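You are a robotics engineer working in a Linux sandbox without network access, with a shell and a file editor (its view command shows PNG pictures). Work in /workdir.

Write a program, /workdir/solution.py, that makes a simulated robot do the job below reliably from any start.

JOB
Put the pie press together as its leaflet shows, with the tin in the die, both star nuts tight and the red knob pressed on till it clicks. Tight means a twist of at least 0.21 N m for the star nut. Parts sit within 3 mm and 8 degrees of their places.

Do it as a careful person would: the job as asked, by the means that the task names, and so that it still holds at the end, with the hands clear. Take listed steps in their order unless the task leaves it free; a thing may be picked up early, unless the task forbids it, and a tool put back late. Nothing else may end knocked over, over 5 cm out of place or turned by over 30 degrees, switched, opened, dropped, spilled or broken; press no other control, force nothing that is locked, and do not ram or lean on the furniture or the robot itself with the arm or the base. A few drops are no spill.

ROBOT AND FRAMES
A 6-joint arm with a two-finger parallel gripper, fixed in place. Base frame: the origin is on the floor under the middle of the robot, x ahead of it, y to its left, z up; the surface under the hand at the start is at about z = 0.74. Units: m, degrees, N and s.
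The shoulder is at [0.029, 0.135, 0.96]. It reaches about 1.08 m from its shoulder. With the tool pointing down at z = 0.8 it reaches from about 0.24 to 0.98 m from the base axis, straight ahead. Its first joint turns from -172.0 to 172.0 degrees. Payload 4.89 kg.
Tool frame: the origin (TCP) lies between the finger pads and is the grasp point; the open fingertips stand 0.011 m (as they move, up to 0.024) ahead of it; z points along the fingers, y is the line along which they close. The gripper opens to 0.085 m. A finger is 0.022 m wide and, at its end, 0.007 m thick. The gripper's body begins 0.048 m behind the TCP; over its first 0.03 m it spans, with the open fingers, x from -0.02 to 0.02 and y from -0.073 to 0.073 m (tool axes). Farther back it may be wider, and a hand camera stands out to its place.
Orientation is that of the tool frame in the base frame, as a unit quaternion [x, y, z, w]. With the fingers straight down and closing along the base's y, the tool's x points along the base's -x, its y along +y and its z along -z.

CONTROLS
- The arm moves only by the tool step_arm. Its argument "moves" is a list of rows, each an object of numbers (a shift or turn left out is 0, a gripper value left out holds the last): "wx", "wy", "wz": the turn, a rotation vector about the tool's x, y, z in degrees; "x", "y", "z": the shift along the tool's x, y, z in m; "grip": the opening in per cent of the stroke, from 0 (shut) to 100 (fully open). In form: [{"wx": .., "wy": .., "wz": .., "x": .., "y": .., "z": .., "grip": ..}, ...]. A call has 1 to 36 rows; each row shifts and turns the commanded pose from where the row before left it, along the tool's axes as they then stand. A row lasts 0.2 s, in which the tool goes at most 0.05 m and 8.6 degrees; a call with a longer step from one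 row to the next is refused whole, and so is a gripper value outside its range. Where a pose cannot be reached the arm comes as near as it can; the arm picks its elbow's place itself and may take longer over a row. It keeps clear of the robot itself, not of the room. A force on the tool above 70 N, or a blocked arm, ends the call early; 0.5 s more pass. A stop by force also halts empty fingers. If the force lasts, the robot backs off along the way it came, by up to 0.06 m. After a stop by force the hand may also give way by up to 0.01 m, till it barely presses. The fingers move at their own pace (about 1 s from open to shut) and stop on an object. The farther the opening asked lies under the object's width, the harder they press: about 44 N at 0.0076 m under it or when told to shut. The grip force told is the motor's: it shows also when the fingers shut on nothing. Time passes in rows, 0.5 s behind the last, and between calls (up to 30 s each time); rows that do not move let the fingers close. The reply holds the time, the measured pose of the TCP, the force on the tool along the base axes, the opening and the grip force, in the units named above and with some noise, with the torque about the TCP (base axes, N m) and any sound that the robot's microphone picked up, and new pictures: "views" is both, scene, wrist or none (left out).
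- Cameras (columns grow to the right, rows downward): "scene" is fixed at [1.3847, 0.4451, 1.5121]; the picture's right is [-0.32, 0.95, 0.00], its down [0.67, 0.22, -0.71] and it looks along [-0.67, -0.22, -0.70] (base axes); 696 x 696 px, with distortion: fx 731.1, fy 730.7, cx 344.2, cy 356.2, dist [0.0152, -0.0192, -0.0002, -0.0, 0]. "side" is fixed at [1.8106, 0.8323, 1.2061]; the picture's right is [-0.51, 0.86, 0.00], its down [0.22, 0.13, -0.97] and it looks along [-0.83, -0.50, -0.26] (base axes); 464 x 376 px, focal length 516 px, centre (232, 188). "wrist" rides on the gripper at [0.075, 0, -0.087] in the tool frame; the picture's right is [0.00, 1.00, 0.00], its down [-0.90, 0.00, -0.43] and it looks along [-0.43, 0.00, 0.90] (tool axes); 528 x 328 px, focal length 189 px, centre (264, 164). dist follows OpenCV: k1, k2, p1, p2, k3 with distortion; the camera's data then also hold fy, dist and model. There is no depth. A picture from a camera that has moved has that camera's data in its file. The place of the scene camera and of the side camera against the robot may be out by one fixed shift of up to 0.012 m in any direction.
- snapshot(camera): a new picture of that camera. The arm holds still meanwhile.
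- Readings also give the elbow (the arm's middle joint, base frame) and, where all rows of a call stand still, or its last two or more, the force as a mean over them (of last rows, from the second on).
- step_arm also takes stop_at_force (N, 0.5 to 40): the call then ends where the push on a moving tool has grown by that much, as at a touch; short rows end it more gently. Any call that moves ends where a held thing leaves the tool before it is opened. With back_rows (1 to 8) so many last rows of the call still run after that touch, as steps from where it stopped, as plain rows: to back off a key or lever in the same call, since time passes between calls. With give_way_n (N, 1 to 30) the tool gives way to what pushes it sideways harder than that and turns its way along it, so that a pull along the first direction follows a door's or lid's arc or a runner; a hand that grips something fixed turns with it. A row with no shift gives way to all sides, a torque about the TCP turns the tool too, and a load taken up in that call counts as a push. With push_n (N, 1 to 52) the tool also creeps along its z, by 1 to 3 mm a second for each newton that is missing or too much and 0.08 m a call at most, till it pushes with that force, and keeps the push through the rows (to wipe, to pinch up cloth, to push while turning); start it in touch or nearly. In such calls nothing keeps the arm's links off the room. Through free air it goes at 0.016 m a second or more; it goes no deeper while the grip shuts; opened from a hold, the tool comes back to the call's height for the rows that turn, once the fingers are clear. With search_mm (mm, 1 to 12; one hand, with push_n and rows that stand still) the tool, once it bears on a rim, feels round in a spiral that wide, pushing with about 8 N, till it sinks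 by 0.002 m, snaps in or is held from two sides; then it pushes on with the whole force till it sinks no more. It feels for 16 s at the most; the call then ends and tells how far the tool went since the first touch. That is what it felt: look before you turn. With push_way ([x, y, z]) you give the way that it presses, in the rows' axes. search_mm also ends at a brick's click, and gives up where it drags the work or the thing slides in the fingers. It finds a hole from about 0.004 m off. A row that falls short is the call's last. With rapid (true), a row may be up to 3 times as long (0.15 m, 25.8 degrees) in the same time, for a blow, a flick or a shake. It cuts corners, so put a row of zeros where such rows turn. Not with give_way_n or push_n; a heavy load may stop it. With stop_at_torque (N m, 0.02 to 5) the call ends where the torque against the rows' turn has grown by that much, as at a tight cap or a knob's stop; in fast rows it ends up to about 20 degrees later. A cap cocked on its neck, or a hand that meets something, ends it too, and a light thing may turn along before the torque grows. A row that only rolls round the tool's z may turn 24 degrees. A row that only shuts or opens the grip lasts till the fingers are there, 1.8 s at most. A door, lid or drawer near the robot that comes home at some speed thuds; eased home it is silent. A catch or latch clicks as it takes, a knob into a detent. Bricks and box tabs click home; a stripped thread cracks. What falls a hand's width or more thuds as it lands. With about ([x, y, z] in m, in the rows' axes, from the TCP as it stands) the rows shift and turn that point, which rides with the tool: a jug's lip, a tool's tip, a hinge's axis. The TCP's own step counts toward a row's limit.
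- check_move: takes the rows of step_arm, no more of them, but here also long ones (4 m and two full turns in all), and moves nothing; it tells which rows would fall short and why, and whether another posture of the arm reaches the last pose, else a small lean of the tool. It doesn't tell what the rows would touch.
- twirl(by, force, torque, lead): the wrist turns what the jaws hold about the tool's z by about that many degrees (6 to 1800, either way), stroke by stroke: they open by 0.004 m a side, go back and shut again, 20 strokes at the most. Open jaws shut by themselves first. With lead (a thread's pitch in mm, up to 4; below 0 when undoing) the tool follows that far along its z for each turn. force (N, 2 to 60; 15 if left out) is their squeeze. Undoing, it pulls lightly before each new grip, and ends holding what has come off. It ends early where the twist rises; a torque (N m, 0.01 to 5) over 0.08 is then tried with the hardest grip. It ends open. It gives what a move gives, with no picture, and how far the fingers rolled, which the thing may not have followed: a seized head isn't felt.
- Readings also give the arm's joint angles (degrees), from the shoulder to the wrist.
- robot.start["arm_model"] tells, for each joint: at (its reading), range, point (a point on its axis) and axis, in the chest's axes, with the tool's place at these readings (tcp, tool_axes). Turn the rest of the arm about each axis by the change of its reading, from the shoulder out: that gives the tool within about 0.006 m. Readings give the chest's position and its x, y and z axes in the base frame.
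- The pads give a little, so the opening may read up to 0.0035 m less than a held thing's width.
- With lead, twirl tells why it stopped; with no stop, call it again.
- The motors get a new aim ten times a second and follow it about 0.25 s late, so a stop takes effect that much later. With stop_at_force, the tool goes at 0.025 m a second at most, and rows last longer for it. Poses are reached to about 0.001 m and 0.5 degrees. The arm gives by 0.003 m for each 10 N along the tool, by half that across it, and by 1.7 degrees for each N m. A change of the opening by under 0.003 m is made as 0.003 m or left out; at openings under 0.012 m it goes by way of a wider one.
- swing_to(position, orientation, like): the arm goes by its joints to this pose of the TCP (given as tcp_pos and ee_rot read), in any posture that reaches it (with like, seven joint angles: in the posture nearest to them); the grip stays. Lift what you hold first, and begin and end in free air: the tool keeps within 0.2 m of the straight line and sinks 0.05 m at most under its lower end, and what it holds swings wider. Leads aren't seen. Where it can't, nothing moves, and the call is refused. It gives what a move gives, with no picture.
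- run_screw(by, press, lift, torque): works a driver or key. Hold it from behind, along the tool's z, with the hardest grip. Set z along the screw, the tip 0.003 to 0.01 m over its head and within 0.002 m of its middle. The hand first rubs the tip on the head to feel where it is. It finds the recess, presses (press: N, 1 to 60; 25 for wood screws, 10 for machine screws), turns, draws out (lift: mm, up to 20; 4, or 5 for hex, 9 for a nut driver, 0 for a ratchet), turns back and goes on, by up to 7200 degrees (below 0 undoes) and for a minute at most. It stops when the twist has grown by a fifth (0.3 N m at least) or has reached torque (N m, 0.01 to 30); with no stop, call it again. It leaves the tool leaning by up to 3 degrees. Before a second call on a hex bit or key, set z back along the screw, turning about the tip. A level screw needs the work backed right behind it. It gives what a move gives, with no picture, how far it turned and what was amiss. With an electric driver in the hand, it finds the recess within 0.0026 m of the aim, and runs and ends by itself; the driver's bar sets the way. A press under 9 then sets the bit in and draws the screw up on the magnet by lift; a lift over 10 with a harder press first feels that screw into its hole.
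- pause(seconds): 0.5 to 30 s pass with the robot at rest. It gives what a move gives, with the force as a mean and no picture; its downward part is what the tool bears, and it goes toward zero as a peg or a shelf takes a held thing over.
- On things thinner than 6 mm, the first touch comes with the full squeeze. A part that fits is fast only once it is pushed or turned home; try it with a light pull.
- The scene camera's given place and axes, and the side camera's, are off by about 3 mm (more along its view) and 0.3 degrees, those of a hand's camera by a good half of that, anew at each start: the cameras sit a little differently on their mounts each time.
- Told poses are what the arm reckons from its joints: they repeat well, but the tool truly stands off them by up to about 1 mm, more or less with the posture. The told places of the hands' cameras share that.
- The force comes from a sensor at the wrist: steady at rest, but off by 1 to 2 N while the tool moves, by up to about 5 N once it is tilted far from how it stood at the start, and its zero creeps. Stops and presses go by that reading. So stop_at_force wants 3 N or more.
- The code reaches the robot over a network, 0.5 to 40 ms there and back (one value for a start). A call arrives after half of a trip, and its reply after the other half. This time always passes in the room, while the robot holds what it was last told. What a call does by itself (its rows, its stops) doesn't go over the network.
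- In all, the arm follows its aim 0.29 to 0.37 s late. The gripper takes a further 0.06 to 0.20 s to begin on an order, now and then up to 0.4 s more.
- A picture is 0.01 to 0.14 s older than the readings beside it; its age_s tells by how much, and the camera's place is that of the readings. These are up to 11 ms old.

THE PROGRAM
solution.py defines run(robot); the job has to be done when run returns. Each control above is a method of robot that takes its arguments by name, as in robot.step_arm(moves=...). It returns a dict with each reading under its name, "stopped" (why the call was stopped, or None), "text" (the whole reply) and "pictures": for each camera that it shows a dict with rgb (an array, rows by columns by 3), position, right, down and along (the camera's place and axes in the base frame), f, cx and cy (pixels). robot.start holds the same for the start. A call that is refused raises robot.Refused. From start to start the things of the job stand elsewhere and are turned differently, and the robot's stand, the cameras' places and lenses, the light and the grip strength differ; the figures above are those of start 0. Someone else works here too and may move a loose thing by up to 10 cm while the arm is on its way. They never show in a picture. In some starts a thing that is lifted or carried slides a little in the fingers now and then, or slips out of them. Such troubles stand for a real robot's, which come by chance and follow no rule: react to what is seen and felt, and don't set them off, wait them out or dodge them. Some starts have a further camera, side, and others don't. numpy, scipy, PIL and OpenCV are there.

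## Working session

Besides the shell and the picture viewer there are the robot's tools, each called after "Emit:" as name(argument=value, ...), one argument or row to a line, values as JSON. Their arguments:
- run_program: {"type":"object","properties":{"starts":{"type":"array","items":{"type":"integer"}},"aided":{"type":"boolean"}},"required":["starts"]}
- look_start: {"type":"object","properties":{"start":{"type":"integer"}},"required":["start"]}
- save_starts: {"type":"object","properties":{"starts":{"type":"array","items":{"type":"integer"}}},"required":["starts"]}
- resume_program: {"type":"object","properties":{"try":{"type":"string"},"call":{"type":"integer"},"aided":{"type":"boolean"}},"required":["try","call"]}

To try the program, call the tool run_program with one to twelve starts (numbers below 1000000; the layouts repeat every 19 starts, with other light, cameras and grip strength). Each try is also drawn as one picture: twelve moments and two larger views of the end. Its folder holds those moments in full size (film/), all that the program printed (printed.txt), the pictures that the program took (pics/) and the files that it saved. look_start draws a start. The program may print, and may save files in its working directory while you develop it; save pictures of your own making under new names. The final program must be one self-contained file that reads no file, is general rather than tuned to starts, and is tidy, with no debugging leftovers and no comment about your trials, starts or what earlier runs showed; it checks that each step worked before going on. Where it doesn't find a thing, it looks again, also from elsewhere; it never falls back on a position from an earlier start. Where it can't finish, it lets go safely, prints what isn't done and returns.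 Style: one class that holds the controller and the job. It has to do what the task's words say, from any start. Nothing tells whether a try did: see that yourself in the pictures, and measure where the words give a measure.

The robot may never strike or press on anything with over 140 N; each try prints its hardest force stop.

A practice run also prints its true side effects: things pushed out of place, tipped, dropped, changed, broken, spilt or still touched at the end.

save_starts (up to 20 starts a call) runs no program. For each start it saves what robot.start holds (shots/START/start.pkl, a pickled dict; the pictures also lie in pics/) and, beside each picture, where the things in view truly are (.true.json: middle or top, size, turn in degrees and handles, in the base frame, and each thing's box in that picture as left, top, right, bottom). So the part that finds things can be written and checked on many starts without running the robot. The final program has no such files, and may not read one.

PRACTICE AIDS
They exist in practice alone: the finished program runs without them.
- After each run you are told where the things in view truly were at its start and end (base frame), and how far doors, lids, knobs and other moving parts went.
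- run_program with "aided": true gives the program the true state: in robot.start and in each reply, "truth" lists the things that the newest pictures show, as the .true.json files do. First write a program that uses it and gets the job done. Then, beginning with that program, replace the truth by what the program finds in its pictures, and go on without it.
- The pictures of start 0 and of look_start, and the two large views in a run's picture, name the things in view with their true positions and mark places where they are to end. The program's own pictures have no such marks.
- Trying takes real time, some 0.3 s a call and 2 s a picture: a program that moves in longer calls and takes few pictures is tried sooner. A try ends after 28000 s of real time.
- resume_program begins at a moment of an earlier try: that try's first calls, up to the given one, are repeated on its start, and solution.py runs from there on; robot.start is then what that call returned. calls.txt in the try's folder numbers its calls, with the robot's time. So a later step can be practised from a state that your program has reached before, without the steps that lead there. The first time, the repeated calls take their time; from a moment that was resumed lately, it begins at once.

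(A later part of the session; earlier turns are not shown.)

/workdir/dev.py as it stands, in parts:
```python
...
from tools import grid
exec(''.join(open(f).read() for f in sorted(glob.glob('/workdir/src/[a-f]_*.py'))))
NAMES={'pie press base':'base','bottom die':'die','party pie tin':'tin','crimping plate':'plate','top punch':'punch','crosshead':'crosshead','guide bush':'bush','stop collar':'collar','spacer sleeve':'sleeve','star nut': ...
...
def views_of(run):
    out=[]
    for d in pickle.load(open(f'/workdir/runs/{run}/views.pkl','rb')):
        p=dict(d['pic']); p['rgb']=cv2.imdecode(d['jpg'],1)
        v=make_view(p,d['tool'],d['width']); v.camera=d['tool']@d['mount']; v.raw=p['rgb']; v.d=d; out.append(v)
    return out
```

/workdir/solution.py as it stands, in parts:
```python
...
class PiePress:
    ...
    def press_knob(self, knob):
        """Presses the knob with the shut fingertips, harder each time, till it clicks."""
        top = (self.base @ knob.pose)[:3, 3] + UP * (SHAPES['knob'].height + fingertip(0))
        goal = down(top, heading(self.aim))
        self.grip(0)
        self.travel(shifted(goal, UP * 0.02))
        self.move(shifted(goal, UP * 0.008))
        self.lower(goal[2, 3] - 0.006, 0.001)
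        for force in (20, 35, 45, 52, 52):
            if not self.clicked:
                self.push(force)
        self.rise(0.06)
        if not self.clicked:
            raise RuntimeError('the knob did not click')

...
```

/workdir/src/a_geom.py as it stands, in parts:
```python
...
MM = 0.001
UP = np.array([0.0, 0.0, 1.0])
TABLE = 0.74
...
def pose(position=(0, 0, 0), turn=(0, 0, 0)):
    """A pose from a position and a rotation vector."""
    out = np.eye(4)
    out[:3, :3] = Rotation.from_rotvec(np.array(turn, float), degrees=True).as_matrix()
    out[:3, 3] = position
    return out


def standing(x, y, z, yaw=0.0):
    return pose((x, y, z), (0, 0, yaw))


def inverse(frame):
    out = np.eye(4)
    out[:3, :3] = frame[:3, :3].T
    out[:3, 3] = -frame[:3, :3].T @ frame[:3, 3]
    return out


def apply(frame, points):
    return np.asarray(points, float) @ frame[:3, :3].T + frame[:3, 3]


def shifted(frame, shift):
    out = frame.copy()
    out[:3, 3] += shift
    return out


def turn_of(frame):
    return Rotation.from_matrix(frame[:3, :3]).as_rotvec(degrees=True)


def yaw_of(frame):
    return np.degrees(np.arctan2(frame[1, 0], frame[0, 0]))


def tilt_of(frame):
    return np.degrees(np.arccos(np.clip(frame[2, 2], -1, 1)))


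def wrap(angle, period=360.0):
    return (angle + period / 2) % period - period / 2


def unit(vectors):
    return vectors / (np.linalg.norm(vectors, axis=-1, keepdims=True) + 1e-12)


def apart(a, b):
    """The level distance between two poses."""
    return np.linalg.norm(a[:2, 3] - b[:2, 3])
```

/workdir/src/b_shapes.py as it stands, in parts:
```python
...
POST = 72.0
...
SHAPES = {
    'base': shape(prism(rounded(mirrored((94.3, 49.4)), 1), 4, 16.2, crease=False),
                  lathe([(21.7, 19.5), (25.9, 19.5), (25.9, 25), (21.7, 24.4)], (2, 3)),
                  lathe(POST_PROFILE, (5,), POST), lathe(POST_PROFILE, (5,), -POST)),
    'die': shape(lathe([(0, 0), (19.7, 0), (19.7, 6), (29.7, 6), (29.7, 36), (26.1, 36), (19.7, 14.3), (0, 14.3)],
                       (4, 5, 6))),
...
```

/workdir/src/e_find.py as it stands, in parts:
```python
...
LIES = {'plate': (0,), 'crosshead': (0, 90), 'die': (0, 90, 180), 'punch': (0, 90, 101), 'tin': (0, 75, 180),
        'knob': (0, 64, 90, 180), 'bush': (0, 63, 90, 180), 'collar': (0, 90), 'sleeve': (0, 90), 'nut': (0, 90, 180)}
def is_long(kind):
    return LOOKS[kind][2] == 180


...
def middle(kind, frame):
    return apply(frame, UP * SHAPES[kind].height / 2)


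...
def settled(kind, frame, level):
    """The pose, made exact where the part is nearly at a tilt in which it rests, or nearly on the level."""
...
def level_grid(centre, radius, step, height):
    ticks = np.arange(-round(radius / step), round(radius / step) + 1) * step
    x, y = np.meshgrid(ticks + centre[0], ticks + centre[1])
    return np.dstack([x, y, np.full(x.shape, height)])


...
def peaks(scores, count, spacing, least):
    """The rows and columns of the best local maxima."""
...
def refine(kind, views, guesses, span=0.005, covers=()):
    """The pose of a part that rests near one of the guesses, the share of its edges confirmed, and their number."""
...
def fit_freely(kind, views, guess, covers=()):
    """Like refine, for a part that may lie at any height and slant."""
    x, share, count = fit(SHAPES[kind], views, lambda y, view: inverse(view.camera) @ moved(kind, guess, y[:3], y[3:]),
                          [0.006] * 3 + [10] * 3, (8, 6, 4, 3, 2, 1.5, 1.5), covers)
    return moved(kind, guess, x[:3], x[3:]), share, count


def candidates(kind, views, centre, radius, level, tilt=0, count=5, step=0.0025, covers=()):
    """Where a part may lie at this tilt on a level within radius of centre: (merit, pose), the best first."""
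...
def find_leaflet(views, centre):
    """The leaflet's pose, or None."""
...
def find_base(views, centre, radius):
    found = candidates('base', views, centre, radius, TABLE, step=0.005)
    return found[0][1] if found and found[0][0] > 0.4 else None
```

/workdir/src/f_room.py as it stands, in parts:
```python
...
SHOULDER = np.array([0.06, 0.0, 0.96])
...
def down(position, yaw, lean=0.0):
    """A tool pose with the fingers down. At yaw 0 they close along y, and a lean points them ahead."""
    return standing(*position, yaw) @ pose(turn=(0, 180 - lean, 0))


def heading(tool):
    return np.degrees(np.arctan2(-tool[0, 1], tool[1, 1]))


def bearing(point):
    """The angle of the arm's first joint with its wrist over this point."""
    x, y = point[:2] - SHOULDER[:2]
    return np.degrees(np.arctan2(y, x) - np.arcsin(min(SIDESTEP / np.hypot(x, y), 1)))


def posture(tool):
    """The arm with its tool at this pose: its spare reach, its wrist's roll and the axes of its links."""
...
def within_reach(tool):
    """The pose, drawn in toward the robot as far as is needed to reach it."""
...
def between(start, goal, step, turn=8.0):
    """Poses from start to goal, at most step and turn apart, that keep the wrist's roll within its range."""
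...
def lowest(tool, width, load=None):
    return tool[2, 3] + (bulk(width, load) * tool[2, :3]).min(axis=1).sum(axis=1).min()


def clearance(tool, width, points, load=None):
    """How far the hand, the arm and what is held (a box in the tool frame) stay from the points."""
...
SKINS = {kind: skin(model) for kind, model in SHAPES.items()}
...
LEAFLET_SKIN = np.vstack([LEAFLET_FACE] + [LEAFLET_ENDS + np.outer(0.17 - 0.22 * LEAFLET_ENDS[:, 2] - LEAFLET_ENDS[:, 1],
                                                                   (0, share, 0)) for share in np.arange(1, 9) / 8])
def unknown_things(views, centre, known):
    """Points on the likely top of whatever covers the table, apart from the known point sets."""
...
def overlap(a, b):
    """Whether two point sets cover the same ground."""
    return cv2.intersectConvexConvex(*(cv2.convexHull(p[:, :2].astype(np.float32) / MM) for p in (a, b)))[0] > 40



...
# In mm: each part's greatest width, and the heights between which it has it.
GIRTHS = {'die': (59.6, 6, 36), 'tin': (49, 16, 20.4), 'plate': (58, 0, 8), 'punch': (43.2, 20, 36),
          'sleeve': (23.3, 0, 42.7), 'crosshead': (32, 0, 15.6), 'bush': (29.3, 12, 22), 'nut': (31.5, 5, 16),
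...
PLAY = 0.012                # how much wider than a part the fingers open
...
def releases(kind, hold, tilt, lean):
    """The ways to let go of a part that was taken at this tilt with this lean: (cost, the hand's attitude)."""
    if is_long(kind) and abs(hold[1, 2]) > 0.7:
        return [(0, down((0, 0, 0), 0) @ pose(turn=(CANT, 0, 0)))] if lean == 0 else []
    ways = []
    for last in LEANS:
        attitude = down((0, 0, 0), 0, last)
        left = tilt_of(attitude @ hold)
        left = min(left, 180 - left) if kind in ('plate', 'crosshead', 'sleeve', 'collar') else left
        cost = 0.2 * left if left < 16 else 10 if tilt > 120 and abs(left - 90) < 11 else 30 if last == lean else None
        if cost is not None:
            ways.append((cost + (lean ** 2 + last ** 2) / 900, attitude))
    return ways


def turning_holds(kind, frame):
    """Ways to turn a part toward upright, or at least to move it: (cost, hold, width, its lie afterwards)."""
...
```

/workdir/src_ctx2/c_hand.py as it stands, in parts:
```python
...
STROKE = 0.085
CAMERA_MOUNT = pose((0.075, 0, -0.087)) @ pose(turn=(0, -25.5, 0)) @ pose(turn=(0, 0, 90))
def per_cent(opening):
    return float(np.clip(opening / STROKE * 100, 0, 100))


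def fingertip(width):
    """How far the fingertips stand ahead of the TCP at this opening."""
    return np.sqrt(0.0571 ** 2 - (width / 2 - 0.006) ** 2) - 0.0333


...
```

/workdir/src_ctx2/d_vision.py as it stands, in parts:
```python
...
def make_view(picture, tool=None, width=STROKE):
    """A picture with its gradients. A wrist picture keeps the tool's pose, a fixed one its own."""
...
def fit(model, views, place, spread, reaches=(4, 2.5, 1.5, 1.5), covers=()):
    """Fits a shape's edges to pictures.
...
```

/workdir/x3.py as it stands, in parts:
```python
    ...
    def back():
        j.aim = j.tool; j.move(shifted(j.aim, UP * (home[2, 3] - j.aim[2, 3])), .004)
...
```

```bash
cd /workdir && python3 - <<'E'
p='/workdir/src/f_room.py'; s=open(p).read()
s=s.replace("'tin': (49, 16, 20.4)","'tin': (48, 12, 20.4)")
s=s.replace('''        cost = 0.2 * left if left < 16 else 10 if tilt > 120 and abs(left - 90) < 11 else 30 if last == lean else None
        if cost is not None:
            ways.append((cost + (lean ** 2 + last ** 2) / 900, attitude))
''','''        strain = (lean ** 2 + last ** 2) / 900
        if left < 16:
            ways.append((strain + 0.2 * left, attitude))
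        elif tilt > 120 and abs(left - 90) < 11:
            ways.append((strain + 0.2 * abs(left - 90) + 10, attitude))
        elif last == lean:
            ways.append((strain + 35, attitude))
''')
open(p,'w').write(s)
E
cat > src/g_job.py <<'E'
# ---------------------------------------------------------------------------- the job

# In mm: the width across the fingers, how far their tips reach below the part's top, and the height of its
# underside above the table where it enters the press, where it comes to rest, and where it is home.
PARTS = {kind: Record(width=width * MM, depth=depth * MM, mouth=mouth * MM, rest=rest * MM, home=home * MM)
         for kind, width, depth, mouth, rest, home in [
             ('die', 60, 15, 25, 19, 19), ('tin', 50.5, 5, 55, 33.7, 33.7), ('plate', 58, 6.5, 140, 54.8, 54.8),
             ('punch', 12, 50, 63, 34.7, 34.7), ('sleeve', 23.3, 20, 140, 62.8, 62.8),
             ('crosshead', 32, 13, 140, 106.2, 106.2), ('bush', 29.3, 8.5, 159, 110.2, 110.2),
             ('nut', 31.5, 10, 140, 129.3, 122.2), ('collar', 25.3, 10, 159, 132.2, 132.2),
             ('knob', 39.5, 20, 159, 147.7, 146.7)]}
# The leaflet's steps: a part, and its place along the line of the posts (mm).
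STEPS = [('die', 0), ('tin', 0), ('plate', 0), ('punch', 0), ('sleeve', POST), ('sleeve', -POST), ('crosshead', 0),
         ('bush', 0), ('nut', POST), ('nut', -POST), ('collar', 0), ('knob', 0)]

HIGH = TABLE + 0.31     # at this height the hand is above everything on the table
PRESS_TOP = 0.159       # above the table
PLATE_REST = 0.012      # the height of the bars on which the plate is laid out
LEDGES = (0, 0.012, 0.02, 0.034, 0.055, 0.063, 0.071, 0.106, 0.122)   # heights at which a fallen part may lie
HOVER = 0.06            # the hand looks at a part from this far above its grip
SQUEEZE = 0.006         # how much narrower than a part the fingers are told to shut
PITCH = 0.00125         # of the posts' thread
ROLL = 162              # how far the wrist may roll to either side
TWIST = 0.36            # N m, to which the nuts are tightened


class PiePress:
    """Drives the robot through the leaflet's steps.

    A loose part's pose is in the base frame, a fitted part's in the frame of the press. A held part has a hold,
    which is its pose in the tool frame.
    """

    def __init__(self, robot):
        self.robot = robot
        self.mount = CAMERA_MOUNT
        self.base = self.leaflet = self.held = self.bench = None
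        self.loose, self.fitted, self.bumps = [], [], []
        self.unknown = np.zeros((0, 3))
        self.tight = self.clicked = self.press_in_doubt = False
        self.read(robot.start)
        self.aim = self.tool

    # ------------------------------------------------------------------------ moving

    def read(self, reply):
        self.reading = reply
        self.tool = pose(reply['tcp_pos'], Rotation.from_quat(reply['ee_rot']).as_rotvec(degrees=True))
        self.width = reply['grip_width']
        if self.held and reply['grip_force'] < 4:
            self.held = None
        sounds = ' '.join(line for line in reply['text'].splitlines() if line.startswith('heard'))
        self.clicked |= 'snap' in sounds or 'click' in sounds
        return reply

    def follow(self, poses, opening=None, **options):
        """Runs through the poses from the present aim. Returns whether it got through without a stop."""
        for first in range(0, len(poses), 36):
            rows = []
            for goal in poses[first:first + 36]:
                step, self.aim = inverse(self.aim) @ goal, goal
                rows.append({key: round(float(value), 7) for key, value in zip(
                    ('x', 'y', 'z', 'wx', 'wy', 'wz'), (*step[:3, 3], *turn_of(step)))})
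            if opening is not None:
                rows[0]['grip'] = per_cent(opening)
            if self.read(self.robot.step_arm(moves=rows, **options))['stopped']:
                return False
        return True

    def glide(self, poses, opening=None):
        """A move through free air, after which the aim is checked against the measured pose."""
        done = self.follow(poses, opening)
        miss = inverse(self.aim) @ self.tool
        trust = 0.3 if done and np.linalg.norm(miss[:3, 3]) < 0.002 and np.linalg.norm(turn_of(miss)) < 1 else 1
        self.aim = self.aim @ pose(miss[:3, 3] * trust, turn_of(miss) * trust)
        return done

    def move(self, goal, step=0.02):
        return self.glide(between(self.aim, goal, step))

    def rise(self, height):
        return self.move(within_reach(shifted(self.aim, UP * height)), 0.01)

    def descent(self, level, step):
        return between(self.aim, shifted(self.aim, UP * (level - self.aim[2, 3])), step)

    def lower(self, level, step):
        """Sinks till the TCP is at this level. Returns whether a touch stopped it first."""
        if self.follow(self.descent(level, step), stop_at_force=5):
            return False
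        self.aim = shifted(self.aim, UP * (self.tool[2, 3] - self.aim[2, 3]))
        return True

    def ease_down(self, level):
        """Sinks to a level in short goes, giving way to the sides, as long as nothing bears against it."""
        free = self.reading['ft_force'][2]
        for stage in np.linspace(self.aim[2, 3], level, int((self.aim[2, 3] - level) / 0.012) + 2)[1:]:
            done = self.follow(self.descent(stage, 0.0015), give_way_n=2)
            self.aim = self.tool
            if not done or self.reading['ft_force'][2] > free + 6:
                break

    def push(self, force, **options):
        """Bears straight down with a force, from a touch."""
        way = [float(value) for value in -self.aim[2, :3]]
        self.read(self.robot.step_arm(moves=[{}] * 5, push_n=force, push_way=way, **options))
        self.aim = shifted(self.aim, self.tool[:3, 3] - self.aim[:3, 3])

    def roll(self, angle, pace=23.0, lead=0.0, **options):
        """Turns about the tool's axis, following a lead. Returns how far it went, and whether it was stopped."""
        start, before = self.aim, posture(self.tool).roll
        shares = np.linspace(0, angle, int(abs(angle) / pace) + 2)[1:]
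        if self.follow([start @ pose((0, 0, lead * a / 360), (0, 0, a)) for a in shares], **options):
            return angle, False
        angle = before - posture(self.tool).roll
        self.aim = start @ pose((0, 0, lead * angle / 360), (0, 0, angle))
        return angle, True

    def grip(self, opening):
        self.read(self.robot.step_arm(moves=[dict(grip=per_cent(opening))]))

    def clamp(self, width, squeeze=SQUEEZE):
        """Shuts the fingers on something of this width. Returns whether they met it."""
        self.grip(width - squeeze)
        return abs(self.width - width) < 0.0035 and self.reading['grip_force'] > 4

    def standing_things(self, without=None):
        """The kinds and poses of the press and of the parts that are not in the hand."""
        things = [('base', self.base)] if self.base is not None else []
        things += [(part.kind, self.base @ part.pose) for part in self.fitted if part is not without]
        return things + [(part.kind, part.pose) for part in self.loose if part is not without]

    def obstacles(self, without=None):
        """Point sets on all that the hand has to keep clear of."""
        points = [apply(frame, SKINS[kind]) for kind, frame in self.standing_things(without)]
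        return points + self.bumps + ([apply(self.leaflet, LEAFLET_SKIN)] if self.leaflet is not None else [])

    def travel(self, goal, opening=None):
        """Goes up, across and down to a pose, no higher than it takes to clear everything."""
        points = np.vstack(self.obstacles() + [np.zeros((1, 3))])
        width, load = max(self.width, opening or 0), None
        if self.held:
            outline = apply(self.held.hold, SKINS[self.held.kind])
            load = (outline.min(axis=0), outline.max(axis=0) + (0, 0, PARTS[self.held.kind].depth))
        start = max(self.aim[2, 3], goal[2, 3])
        for height in np.arange(start, max(start, HIGH + (0.15 if self.held else 0.03)) + 0.01, 0.02):
            up, over = (within_reach(shifted(end, UP * (height - end[2, 3]))) for end in (self.aim, goal))
            if all(lowest(way, width, load) > TABLE + 0.035 and clearance(way, width, points, load) > 0.016
                   for way in [up] + between(up, over, 0.02)):
                break
        rising, onward = between(self.aim, up, 0.025), between(up, over, 0.035) + between(over, goal, 0.025)
        if opening is not None and opening > self.width + 0.003 and self.aim[2, 3] < min(height, TABLE + 0.06):
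            return self.glide(rising) and self.glide(onward, opening)
        return self.glide(rising + onward, opening)

    # ------------------------------------------------------------------------ finding the work

    def look(self):
        self.read(self.robot.step_arm(moves=[{}], views='wrist'))
        view = make_view(self.reading['pictures']['wrist'], width=self.width)
        view.tool = view.camera @ inverse(CAMERA_MOUNT)
        view.tool[:3, 3] = self.tool[:3, 3]
        view.camera = view.tool @ self.mount
        return view

    def look_over(self, point, height, turn=0, lean=0):
        """A view with the open hand at a height above the table over a point, or as far above that as is safe."""
        tool = within_reach(down((*point[:2], TABLE + height), bearing(point) + turn, lean))
        points = np.vstack(self.obstacles() + [self.unknown])
        while tool[2, 3] < HIGH and clearance(tool, STROKE, points) < 0.018:
            tool = within_reach(shifted(tool, UP * 0.02))
        self.travel(tool, STROKE)
        return self.look()

    def look_round(self, point, height):
        return [self.look_over(point, height, turn, 10) for turn in (-120, 0, 120)]

    def covers(self, without=None):
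        """The shapes near the hand that may hide something."""
        return [(SHAPES[kind], frame) for kind, frame in self.standing_things(without) if apart(frame, self.tool) < 0.2]

    def survey(self):
        """Finds the press and the leaflet, calibrates the wrist camera on the press, and finds the parts."""
        guess = find_base([make_view(self.robot.start['pictures']['scene'])], np.array([0.3, 0.0]), 0.95)
        ahead = bearing(self.tool[:3, 3])
        spots = [guess[:3, 3]] if guess is not None else []
        spots += [SHOULDER + pose(turn=(0, 0, ahead + turn))[:3, 0] * 0.62 for turn in (10, -25, 45, -60, 80)]
        for spot in spots:
            outward = unit((spot - SHOULDER) * (1, 1, 0))
            views = [self.look_over(spot + along * outward, HIGH - TABLE) for along in (-0.2, 0, 0.2)]
            self.base = find_base(views, spot, 0.35)
            if self.base is not None:
                break
        else:
            raise RuntimeError('the press was not found')
        centre = self.base[:3, 3]
        self.leaflet = find_leaflet(views, centre)
        views += [self.look_over(centre, 0.175, turn, lean)
                  for turn, lean in ((0, 25), (70, 0), (140, 0), (0, -22), (-70, 0), (-140, 0))]
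        self.calibrate(views)
        self.take_stock(views)
        bars = [apply(part.pose, SKINS['plate']) - UP * PLATE_REST for part in self.loose if part.kind == 'plate']
        self.unknown = np.vstack([unknown_things(views, centre, self.obstacles())] + bars)
        for kind in self.missing():
            self.search(kind)
        self.bench = [part.pose[:2, 3] for part in self.loose] + list(apply(self.base, SKINS['base'])[::50, :2])

    def calibrate(self, views):
        """Fits the place of the press and the seat of the wrist camera together."""
        def place(x, view):
            return inverse(view.tool @ CAMERA_MOUNT @ pose(x[4:7], x[7:])) @ self.base @ standing(*x[:4])
        x, share, _ = fit(SHAPES['base'], views, place, [0.005, 0.005, 0.0003, 2] + [0.003] * 3 + [0.25] * 3,
                          (5, 3, 2, 1.5, 1.5))
        if share < 0.5:
            raise RuntimeError('the press could not be measured')
        self.base, self.mount = self.base @ standing(*x[:4]), CAMERA_MOUNT @ pose(x[4:7], x[7:])
        for view in views:
            view.camera = view.tool @ self.mount

    def measure_press(self, views):
        """The pose of the press as the views show it near its known pose, and the share of its edges confirmed."""
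        covers = [(SHAPES[part.kind], self.base @ part.pose) for part in self.fitted]
        covers += [(SHAPES[self.held.kind], self.tool @ self.held.hold)] if self.held else []

        def place(x, view):
            return inverse(view.camera) @ self.base @ standing(x[0], x[1], 0, x[2])
        x, share, _ = fit(SHAPES['base'], views, place, (0.003, 0.003, 2), covers=covers)
        return self.base @ standing(x[0], x[1], 0, x[2]), share

    def check_press(self):
        """Looks whether the press has been moved, and notes where it now stands."""
        views = self.look_round(self.base[:3, 3], 0.25)
        if self.measure_press(views)[1] < 0.5:
            found = find_base(views, self.base[:3, 3], 0.15)
            if found is not None:
                self.base = standing(*found[:2, 3], self.base[2, 3],
                                     yaw_of(self.base) + wrap(yaw_of(found) - yaw_of(self.base), 180))
        frame, share = self.measure_press(views + self.look_round(self.base[:3, 3], 0.175))
        if share < 0.4:
            raise RuntimeError('the press is no longer where it stood')
        if apart(frame, self.base) > 0.0007 or abs(yaw_of(inverse(self.base) @ frame)) > 0.4:
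            self.base = frame
        self.press_in_doubt = False

    def missing(self):
        kinds = [kind for kind, _ in STEPS]
        for part in self.loose:
            kinds.remove(part.kind)
        return kinds

    def take_stock(self, views):
        """Notes the parts that stand on the table in the views, the clearest first."""
        found = [(merit, kind, frame) for kind in PARTS for merit, frame in candidates(
            kind, views, self.base[:3, 3], 0.55, self.base[2, 3] + (PLATE_REST if kind == 'plate' else 0))]
        for merit, kind, frame in sorted(found, key=lambda item: -item[0]):
            if merit > 0.42 and kind in self.missing() and not any(
                    overlap(apply(frame, SKINS[kind]), points) for points in self.obstacles()):
                self.loose.append(Record(kind=kind, pose=frame, doubted=False))

    def is_known(self, kind, frame):
        """Whether what seems to be a part at this pose is in fact a part that is known."""
        return any(np.linalg.norm(middle(kind, frame) - middle(*thing)) < 0.012 for thing in self.standing_things()[1:])

    def likely_spots(self, kind):
        """Looks round from where the hand is, then round the press, and yields spots where a part may lie."""
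        centre, views, tried = self.base[:3, 3], [], []
        looks = [(self.tool[:3, 3], 0.2, turn, 0) for turn in (0, 120, -120)]
        looks += [(centre + 0.25 * pose(turn=(0, 0, bearing(centre) + turn))[:3, 0], 0.2, 0, 0 if turn else 20)
                  for turn in (-60, 0, 60, 120, 180, -120)]
        for look, least in zip(looks, (0.55, 0.5, 0.4, 0.4, 0.4, 0.4, 0.35, 0.3, 0.22)):
            views.append(self.look_over(*look))
            found = [item for tilt in LIES[kind] for item in candidates(kind, views, centre, 0.6, centre[2], tilt)]
            for merit, frame in sorted(found, key=lambda item: -item[0]):
                if merit > least and not self.is_known(kind, frame) and all(apart(frame, t) > 0.025 for t in tried):
                    tried.append(frame)
                    yield middle(kind, frame)

    def examine(self, kind, spot, radius, height):
        """Looks closely at a spot from three sides. Returns the pose of a part that lies there, or None."""
        views, covers, found = self.look_round(spot, height), self.covers(), []
        for level in self.base[2, 3] + np.array(LEDGES):
            for tilt in LIES[kind]:
                for _, guess in candidates(kind, views, spot, radius, level, tilt, 2, covers=covers):
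                    frame, share, count = fit_freely(kind, views, guess, covers)
                    if share > 0.5 and count > 40 and not self.is_known(kind, frame):
                        found.append((share, frame))
            if any(share > 0.62 for share, _ in found):
                break
        return settled(kind, max(found, key=lambda item: item[0])[1], self.base[2, 3]) if found else None

    def search(self, kind):
        """Finds a part that is not where it was, on the table or on the press. Returns it, or None."""
        height = 0.055 + 0.8 * np.ptp(SHAPES[kind].edges[:, :3], axis=0).max()
        for spot in self.likely_spots(kind):
            frame = self.examine(kind, spot, 0.04, height)
            if frame is not None:
                break
        else:
            frame = self.examine(kind, self.base[:3, 3], 0.12, 0.19)
        if frame is None:
            return None
        self.loose.append(Record(kind=kind, pose=frame, doubted=False))
        return self.loose[-1]

    # ------------------------------------------------------------------------ planning

    def cost(self, tool, width, points):
        """How unwelcome a pose and the straight way up from it are; infinite where they can't be had."""
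        arm = posture(tool)
        spare = min(arm.spare, posture(shifted(tool, UP * HOVER)).spare)
        if spare < 0.008 or arm.cramped or abs(arm.roll) > ROLL:
            return np.inf
        gap = min(clearance(shifted(tool, UP * height), width, points) for height in (0, 0.02, HOVER))
        if gap < 0.001:
            return np.inf
        return (40 * max(1 - gap / 0.016, 0) ** 2 + 6 * max(1 - spare / 0.025, 0) + abs(arm.roll) / 90
                + 4 * (1 - max(clearance(tool, width, self.unknown), 0) / 0.03))

    def plan_release(self, part, hold, place):
        """The cost of the best way to bring a part to its place, and its pose on the press for that."""
        points = np.vstack(self.obstacles(part))
        frames = [place @ pose(turn=(0, 0, yaw)) for yaw in range(0, 360, 180 if is_long(part.kind) else 15)]
        above = UP * (0.015 if part.kind == 'tin' else 0)
        costs = [self.cost(shifted(self.base @ frame, above) @ inverse(hold), PARTS[part.kind].width + PLAY, points)
                 for frame in frames]
        return min(costs), frames[int(np.argmin(costs))]

    def plan_grasp(self, part, place):
        """The best hold in which a part can go straight to its place, or None."""
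        facts, top, long = PARTS[part.kind], SHAPES[part.kind].height, is_long(part.kind)
        if tilt_of(part.pose) > (25 if long else 1):
            return None
        points, best, chosen = np.vstack(self.obstacles(part)), np.inf, None
        for lean in (0, 5, -5, 10, -10, 15, -15, 20, 25, 30, 35, 40):
            depth = min(facts.depth, top - 0.0015 - 0.011 * np.sin(np.radians(abs(lean))))
            for aside in (0, 0.009, -0.009, 0.018, -0.018) if long else (0,):
                tool = down((aside, 0, top - depth), 0, lean) @ pose((0, 0, -fingertip(facts.width)))
                cost = (1 + long) * (abs(lean) / 3 + (lean != 0)) + abs(aside) * 500
                if cost < best:
                    cost += self.plan_release(part, inverse(tool), place)[0]
                for yaw in range(0, 360, 180 if long else 15) if cost < best else ():
                    turned = pose(turn=(0, 0, yaw)) @ tool
                    total = cost + self.cost(part.pose @ turned, facts.width + PLAY, points)
                    if total < best:
                        best, chosen = total, inverse(turned)
        return chosen

    def free_spots(self, points):
        """The roomiest spots between these points, on the part of the table where the parts were laid out."""
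        grid = level_grid(self.base[:3, 3], 0.4, 0.02, self.base[2, 3])
        some = np.vstack([points, self.unknown])[::4]
        room = (np.linalg.norm(grid[:, :, None, :2] - some[:, :2], axis=-1) - 0.2 * (some[:, 2] - TABLE)).min(axis=-1)
        return [grid[peak] for peak in peaks(room * (spatial.Delaunay(self.bench).find_simplex(grid[..., :2]) >= 0),
                                             8, 3, 0.015)]

    def plan_setting_down(self, kind, hold, width, lie, points):
        """The cost of the best free spot for a held part that is to lie so, and its pose there."""
        ground, best, chosen = spatial.cKDTree(np.vstack([points, self.unknown])[:, :2]), np.inf, None
        for frame in (standing(*spot, yaw) @ lie for spot in self.free_spots(points) for yaw in range(0, 360, 30)):
            gap = ground.query(apply(frame, SKINS[kind])[:, :2])[0].min()
            cost = 150 * max(0.06 - gap, 0)
            if gap > 0.008 and cost < best:
                cost += self.cost(frame @ inverse(hold), width + PLAY, points)
                if 70 < tilt_of(frame) < 110 and not is_long(kind):
                    toward_top = np.degrees(np.arctan2(frame[1, 2], frame[0, 2]))
                    cost += min(self.cost(down(middle(kind, frame) + UP * 0.01, toward_top, -45), STROKE, points), 20)
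                if cost < best:
                    best, chosen = cost, frame
        return best, chosen

    def plan_turn(self, part):
        """A hold and a width for a part as it lies, and a pose on a free spot that is nearer to upright."""
        points, own = np.vstack(self.obstacles(part)), apply(part.pose, SKINS[part.kind])
        ways = []
        for cost, hold, width, lie in turning_holds(part.kind, part.pose):
            tool = part.pose @ inverse(hold)
            if min(clearance(shifted(tool, UP * height), width + PLAY, own) for height in (0, 0.015, 0.03)) > 0.002:
                ways.append((cost + self.cost(tool, width + PLAY, points), hold, width, lie))
        best, chosen = np.inf, None
        for cost, hold, width, lie in sorted(ways, key=lambda way: way[0])[:24]:
            if cost < best - 5:
                more, frame = self.plan_setting_down(part.kind, hold, width, lie, points)
                if cost + more < best:
                    best, chosen = cost + more, (hold, width, frame)
        if chosen is None:
            raise RuntimeError(f'the {part.kind} lies where the hand cannot take it')
        return chosen

    # ------------------------------------------------------------------------ picking and putting down

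    def confirm(self, part, view):
        """Whether a loose part is where it was; if so, its pose is measured anew."""
        frame, share, count = refine(part.kind, [view], [part.pose], 0.004, self.covers(part))
        if share > 0.4 and count > 15:
            part.pose = frame
        return share > 0.4 and count > 15

    def pick(self, part, hold, width):
        """Takes a loose part up. Returns whether it is in the hand; if not, it counts as missing."""
        if self.travel(shifted(part.pose @ inverse(hold), UP * HOVER), width + PLAY) and self.confirm(part, self.look()):
            goal = part.pose @ inverse(hold)
            self.move(shifted(goal, UP * (HOVER - 0.008)))
            if self.lower(goal[2, 3], 0.004) and self.tool[2, 3] > goal[2, 3] + 0.0015:
                tips = [(0, side * (self.width / 2 + 0.004), fingertip(self.width)) for side in (1, -1)]
                self.bumps.append(apply(self.tool, tips))
            elif self.confirm(part, self.look()):
                if self.clamp(width) and self.confirm(part, view := self.look()):
                    part.hold = shifted(hold, (inverse(view.tool) @ part.pose - hold)[:3, 3] * (1, 0, 1))
                    part.width, part.first_view, self.held, self.bumps = width, view, part, []
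                else:
                    self.grip(width + PLAY)
            self.rise(goal[2, 3] + HOVER - self.aim[2, 3])
        self.loose = [other for other in self.loose if other is not part]
        return self.held is not None

    def follow_slide(self, view):
        """Notes how far the held part has slid down in the fingers. Returns whether it still shows as it was held."""
        part = self.held

        def place(x, _):
            return inverse(self.mount) @ part.hold @ pose(-UP * x[0])
        ((before,), clear, _), ((now,), share, _) = (fit(SHAPES[part.kind], [some], place, (0.003,))
                                                     for some in (part.first_view, view))
        if share > 0.7 * clear and now - before > 0.0015:
            part.hold = part.hold @ pose(-UP * (now - before))
        return share > 0.7 * clear

    def let_go(self):
        width, self.held = self.held.width, None
        self.grip(width + PLAY)

    def set_down(self, frame):
        """Sets the held part down at a pose, by feel."""
        goal = frame @ inverse(self.held.hold)
        self.travel(shifted(goal, UP * (0.02 + PARTS[self.held.kind].depth)))
        if self.held:
            self.lower(goal[2, 3] - 0.008, 0.0015)
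        if self.held:
            self.let_go()
            self.move(self.aim @ pose((0, 0, -0.015)), 0.005)
            self.rise(HOVER - 0.015)

    def turn_part(self, part):
        """Moves a part to a free spot, and as near to upright as one turn of the hand gets it."""
        hold, width, frame = self.plan_turn(part)
        if self.pick(part, hold, width):
            self.set_down(frame)

    # ------------------------------------------------------------------------ fitting

    def insert(self, place):
        """Brings the held part to its place on the press, and lets it go if it comes to rest there."""
        part, facts = self.held, PARTS[self.held.kind]
        frame = self.plan_release(part, part.hold, place)[1]
        above = max(facts.mouth + facts.depth, PRESS_TOP) + 0.012 - facts.rest
        if not self.travel(shifted(self.base @ frame @ inverse(part.hold), UP * above)) or not self.held:
            return False
        view = self.look()
        if not (self.held and self.follow_slide(view) and self.measure_press([view])[1] > 0.45 or part.doubted):
            part.doubted = True
            return False
        goal = self.base @ frame @ inverse(part.hold)
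        mouth = goal[2, 3] + facts.mouth - facts.rest
        self.move(shifted(goal, UP * (above - 0.005)), 0.005)
        tips = apply(goal, [(x, 0, fingertip(facts.width)) for x in (-0.011, 0.011)])[:, 2].min()
        end = goal[2, 3] + (self.base[2, 3] + facts.mouth - tips if part.kind == 'tin' else 0)
        if not self.lower(mouth + 0.004, 0.004):
            self.feel_in(end, mouth)
        if self.held and self.tool[2, 3] < end + 0.0025:
            part.pose = shifted(frame, (inverse(self.base) @ self.tool @ part.hold - frame)[:3, 3] * (1, 1, 0))
            self.let_go()
            self.rise(0.05)
            return True
        self.rise(goal[2, 3] + above - self.aim[2, 3])
        return False

    def feel_in(self, end, mouth):
        """Sinks the held part into its place. A long one is let slide on the posts, a round one feels for its hole."""
        if is_long(self.held.kind):
            if not self.lower(mouth - 0.008, 0.0015):
                self.ease_down(end + 0.005)
                self.lower(end - 0.005, 0.0015)
            return
        for _ in range(4):
            self.lower(end - 0.005, 0.0015)
            if not self.held or self.tool[2, 3] < end + 0.0025:
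                return
            self.push(8, search_mm=3.5)

    def shows_in_place(self, part, views):
        frame, covers, trials = self.base @ part.pose, self.covers(part), []
        for yaw in range(0, 60, 10) if part.kind == 'nut' else (0,):
            def place(x, view, yaw=yaw):
                return inverse(view.camera) @ frame @ standing(x[1], x[2], x[0], yaw + x[3])
            x, share, _ = fit(SHAPES[part.kind], views, place, (0.003, 0.0004, 0.0004, 3), covers=covers)
            trials.append((share, x[0]))
        share, height = max(trials)
        return share > 0.42 and height < 0.003

    def sits(self, part):
        """Whether a part shows at its pose on the press, from where the hand is or else from three sides."""
        top = apply(self.base @ part.pose, UP * SHAPES[part.kind].height)
        return (apart(self.tool, pose(top)) < 0.06 and self.shows_in_place(part, [self.look()])
                or self.shows_in_place(part, self.look_round(top, top[2] - TABLE + 0.055)))

    def fit_part(self, kind, along):
        """Brings a part to its place, from wherever it is and however it lies."""
        place = standing(along * MM, 0, PARTS[kind].rest)
        for _ in range(12):
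            part = next((part for part in self.loose if part.kind == kind), None) or self.search(kind)
            if self.press_in_doubt:
                self.check_press()
            if part is None:
                part = Record(kind=kind, pose=place)
                if not self.sits(part):
                    raise RuntimeError(f'the {kind} was not found')
                return self.fitted.append(part)
            hold = self.plan_grasp(part, place)
            if hold is None:
                self.turn_part(part)
            elif self.pick(part, hold, PARTS[kind].width):
                if self.insert(place):
                    self.fitted.append(part)
                    if self.sits(part):
                        return
                    self.fitted.pop()
                elif self.held:
                    self.set_down(part.pose)
                    self.loose.append(part)
                self.press_in_doubt = True
        raise RuntimeError(f'the {kind} would not go into its place')

    # ------------------------------------------------------------------------ nuts and knob

    def take_nut(self, nut):
        """Brings the open hand round a nut on its post, with the wrist wound back."""
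        facts = PARTS['nut']
        for _ in range(2):
            tips = (self.base @ nut.pose)[:3, 3] + UP * (SHAPES['nut'].height - facts.depth)
            goal = down(tips + UP * fingertip(facts.width), bearing(tips) + ROLL)
            self.travel(shifted(goal, UP * 0.04), facts.width + PLAY)
            if self.shows_in_place(nut, [self.look()]) or self.sits_after_check(nut):
                self.move(shifted(goal, UP * 0.03))
                if not self.lower(goal[2, 3], 0.004):
                    return
                self.rise(0.04)
        raise RuntimeError('the hand does not fit round a nut')

    def screw(self, nut, most, pace, twist, squeeze):
        """Turns a nut down stroke by stroke till it resists with a twist. Returns its turn, and whether it did."""
        facts, turned, resists = PARTS['nut'], 0.0, False
        self.take_nut(nut)
        while turned < most and not resists:
            self.roll(posture(self.aim).roll - ROLL)
            if not self.clamp(facts.width, squeeze):
                raise RuntimeError('a nut is not on its post')
            while turned < most and not resists and (room := posture(self.aim).roll + ROLL) > 1:
                angle, resists = self.roll(min(most - turned + 0.1, room, 35 * pace), pace, PITCH,
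                                           stop_at_torque=max(twist + self.reading['moment'][2], 0.05))
                turned += angle
            self.grip(facts.width + 0.009)
        nut.pose[2, 3] = max(nut.pose[2, 3] - PITCH * turned / 360, facts.home)
        self.rise(0.04)
        return turned, resists

    def tighten_nuts(self):
        """Runs both nuts down to the crosshead, then tightens them by turns till neither gives any more."""
        nuts, facts, firm = [part for part in self.fitted if part.kind == 'nut'], PARTS['nut'], 0
        for nut in nuts[::-1]:
            self.screw(nut, (facts.rest - facts.home - 0.0004) / PITCH * 360, 23, 0.15, 0.004)
        for nut in nuts * 5:
            turned, resists = self.screw(nut, 1000, 4, TWIST, 0.009)
            firm = firm + 1 if resists and turned < 20 else 0
            if firm == 2:
                break
        else:
            raise RuntimeError('the nuts do not stay tight')
        if any(nut.pose[2, 3] > facts.home + 0.0025 for nut in nuts):
            raise RuntimeError('a nut binds before it is down')
        self.tight = True

    def press_knob(self, knob):
        """Presses the knob with the shut fingertips, harder each time, till it clicks."""
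        top = (self.base @ knob.pose)[:3, 3] + UP * (SHAPES['knob'].height + fingertip(0))
        goal = down(top, bearing(top))
        self.grip(0)
        self.travel(shifted(goal, UP * 0.02))
        self.move(shifted(goal, UP * 0.008))
        self.lower(goal[2, 3] - 0.006, 0.001)
        for force in (20, 35, 45, 52, 52):
            if not self.clicked:
                self.push(force)
        if not self.clicked:
            raise RuntimeError('the knob did not click')

    # ------------------------------------------------------------------------ the whole job

    def assemble(self):
        self.survey()
        for kind, along in STEPS:
            self.clicked = False
            self.fit_part(kind, along)
            if kind == 'nut' and along < 0:
                self.tighten_nuts()
        self.press_knob(self.fitted[-1])

    def withdraw(self):
        """Puts down whatever is in the hand, and takes the hand clear of the work."""
        if self.held:
            self.set_down(self.held.pose)
        elif self.reading['grip_force'] > 4 and self.width > 0.004:
            self.grip(self.width + PLAY)
        self.rise(max(HIGH - self.aim[2, 3], 0.01))

    def run(self):
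        try:
            self.assemble()
            print('The pie press is put together.')
        except (RuntimeError, self.robot.Refused) as trouble:
            undone = [f'fit the {kind}' for kind, _ in STEPS[len(self.fitted):]]
            undone += ['tighten the nuts'] * (not self.tight) + ['press the knob home']
            print(f'Stopped: {trouble}. Not done: {", ".join(undone)}.')
            self.aim = self.tool
        self.withdraw()


def run(robot):
    PiePress(robot).run()
E
```

```text
(no output)
```

```bash
cd /workdir && python3 - <<'E'
p='/workdir/src/g_job.py'; s=open(p).read()
def rep(a,b):
    global s
    assert s.count(a)==1,a
    s=s.replace(a,b)
rep("if self.held and reply['grip_force'] < 4:","if self.held and reply['grip_force'] < 4 and self.width < self.held.width - 0.003:")
rep("if opening is not None and opening > self.width + 0.003 and self.aim[2, 3] < min(height, TABLE + 0.06):","if width > self.width + 0.003 and height > self.aim[2, 3] + 0.005:")
rep('''        if not self.travel(shifted(self.base @ frame @ inverse(part.hold), UP * above)) or not self.held:
            return False
        view = self.look()
        if not (self.held and self.follow_slide(view) and self.measure_press([view])[1] > 0.45 or part.doubted):
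''','''        arrived, view = self.travel(shifted(self.base @ frame @ inverse(part.hold), UP * above)), self.look()
        if not (arrived and self.held):
            return False
        if not (self.follow_slide(view) and self.measure_press([view])[1] > 0.45 or part.doubted):
''')
rep('''        for _ in range(2):
            tips = (self''','''        for checked in (False, True):
            tips = (self''')
rep('''            if self.shows_in_place(nut, [self.look()]) or self.sits_after_check(nut):
                self.move(shifted(goal, UP * 0.03))
                if not self.lower(goal[2, 3], 0.004):
                    return
                self.rise(0.04)
''','''            if checked or self.shows_in_place(nut, [self.look()]):
                self.move(shifted(goal, UP * 0.03))
                if not self.lower(goal[2, 3], 0.004):
                    return
                self.rise(0.04)
            self.check_press()
''')
rep("goal = down(top, bearing(top))","goal = down(top, heading(self.aim))")
open(p,'w').write(s)
p='/workdir/dev.py'; s=open(p).read()
s=s.replace("src/[a-f]_*.py","src/[a-g]_*.py"); open(p,'w').write(s)
E
cat > t22.py <<'E'
from dev import *
import sys,collections
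S=collections.defaultdict(list)
class R: start=dict(tcp_pos=[0,0,1],ee_rot=[0,1,0,0],grip_width=.08,grip_force=0,text='')
for run in sys.argv[1:]:
    V=views_of(run); j=PiePress(R)
    def setup(v):
        j.base=v.d['base']; j.mount=v.d['mount']; j.tool=v.tool; j.loose=[]; j.held=None
        j.fitted=[Record(kind=k,pose=inverse(j.base)@f) for k,f in v.d['things'][1:] if apart(f,j.base)<.08 and f[2,3]>TABLE+.015]
    last=None
    for i,v in enumerate(V):
        if i<9: continue
        if v.d['held'] and not V[i-1].d['held']:
            k,h=v.d['held']; setup(v); out=[]
            for dz,rot in ((0,0),(.003,0),(.008,0),(0,12)):
                hh=pose((0,0,.02))@pose(turn=(0,rot,0))@pose((0,0,-.02))@h
                def place(x,_,H=h): return inverse(j.mount)@H@pose(-UP*x[0])
                (b,),c,_=fit(SHAPES[k],[V[i-1]],place,(.003,))
                (n,),s,_=fit(SHAPES[k],[v],lambda x,_:place(x-dz,_,hh),(.003,))
                out+= [(n-b)*1e3,s/c]
            j.held=Record(kind=k,hold=h); out.append(j.measure_press([v])[1]); b0=j.base
            j.base=b0@standing(.02,0,0); out.append(j.measure_press([v])[1]); j.base=b0
            S['held '+k].append(out)
        if not v.d['held'] and V[i-1].d['held'] and len(v.d['things'])==len(V[i-1].d['things'])+1:
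            setup(v)
            def sh(part):
                frame,cov,tr=j.base@part.pose,j.covers(part),[]
                for yaw in range(0,60,10) if part.kind=='nut' else (0,):
                    x,s,_=fit(SHAPES[part.kind],[v],lambda x,view:inverse(view.camera)@frame@standing(x[1],x[2],x[0],yaw+x[3]),(.003,.0004,.0004,3),covers=cov); tr.append((s,x[0]*1e3))
                return max(tr)
            S['in '+j.fitted[-1].kind].append(sh(j.fitted[-1]))
            if len(j.fitted)<12:
                k,a=STEPS[len(j.fitted)]; S['absent '+k].append(sh(Record(kind=k,pose=standing(a*MM,0,PARTS[k].rest))))
np.set_printoptions(linewidth=200,suppress=True)
for k,v in sorted(S.items()):
    A=np.array(v); print(k,len(A),'min',A.min(0).round(2),'max',A.max(0).round(2))
E
time python3 t22.py 012_start0 012_start2 013_start4 013_start6 013_start7 013_start12 013_start16 013_start18
```

```text
absent bush 8 min [ 0.28 -1.  ] max [0.34 0.58]
absent collar 8 min [ 0.18 -4.02] max [ 0.31 -1.5 ]
absent crosshead 8 min [ 0.11 -2.41] max [0.29 3.98]
absent knob 8 min [ 0.06 -2.51] max [0.22 2.74]
absent nut 16 min [ 0.   -2.97] max [0.31 0.  ]
absent plate 8 min [ 0.3  -2.11] max [0.43 1.  ]
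absent punch 8 min [ 0.22 -5.65] max [ 0.3  -3.76]
absent sleeve 16 min [ 0.   -0.89] max [0.18 2.49]
absent tin 8 min [ 0.29 -0.73] max [0.48 1.53]
held bush 8 min [-0.25  0.83  2.65  0.84 -2.36  0.29 -1.38  0.43  0.67  0.29] max [ 0.42  1.16  3.4   1.16 -1.08  0.53  0.94  0.6   0.83  0.46]
held collar 8 min [-0.48  0.78  2.16  0.76 -2.08  0.23 -1.26  0.5   0.87  0.4 ] max [0.36 1.08 3.33 1.09 0.51 0.48 0.32 0.71 0.9  0.58]
held crosshead 8 min [-0.5   0.85  0.45  0.75 -3.01  0.48 -2.19  0.36  0.55  0.61] max [0.67 1.1  3.62 1.09 5.4  0.86 0.38 0.68 0.86 0.92]
held die 8 min [-0.06  0.81  2.92  0.81  1.32  0.35 -1.22  0.44  0.61  0.28] max [ 0.63  1.01  3.6   1.01  2.56  0.44 -0.49  0.58  0.73  0.36]
held knob 8 min [-0.19  1.04  2.8   1.03 -1.67  0.38 -0.5   0.54  0.87  0.43] max [ 0.04  1.13  3.02  1.13  0.85  0.56 -0.09  0.71  0.91  0.57]
held nut 16 min [-0.66  0.87  2.26  0.88 -3.89  0.26 -1.34  0.53  0.7   0.38] max [ 0.34  1.22  3.31  1.23 -0.44  0.69  1.06  0.85  0.82  0.81]
held plate 8 min [-1.08  0.84  1.7   0.83 -0.7   0.42 -2.69  0.33  0.57  0.34] max [ 0.83  1.07  3.59  1.06  1.48  0.71 -1.44  0.56  0.78  0.43]
held punch 8 min [-0.48  0.79  2.15  0.8   5.52  0.8  -5.55  0.36  0.78  0.29] max [ 0.44  1.01  3.28  1.01  8.    1.01 -3.1   0.75  0.92  0.55]
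held sleeve 16 min [-0.31  0.8   1.04  0.5  -0.08  0.24 -0.04  0.52  0.7   0.26] max [0.09 1.04 3.04 1.04 2.05 0.48 0.82 0.64 0.87 0.64]
held tin 8 min [-0.21  0.84 -1.46  0.56 -0.01  0.33 -2.26  0.44  0.53  0.26] max [ 0.04  1.12  3.02  1.13  1.86  0.57 -0.26  0.67  0.8   0.41]
in bush 8 min [ 0.61 -1.11] max [ 0.83 -0.08]
in collar 8 min [ 0.64 -1.52] max [0.79 0.71]
in crosshead 8 min [ 0.57 -1.87] max [ 0.73 -0.67]
in die 8 min [ 0.79 -0.16] max [0.89 0.67]
in knob 8 min [ 0.72 -1.07] max [0.92 1.1 ]
in nut 16 min [ 0.67 -0.74] max [0.81 0.55]
in plate 8 min [ 0.64 -1.52] max [0.83 0.07]
in punch 8 min [ 0.68 -1.88] max [ 0.79 -0.13]
in sleeve 16 min [ 0.68 -2.64] max [0.87 0.84]
in tin 8 min [ 0.62 -2.68] max [0.74 2.59]
real	0m28.158s
user	0m27.021s
sys	0m1.272s
```

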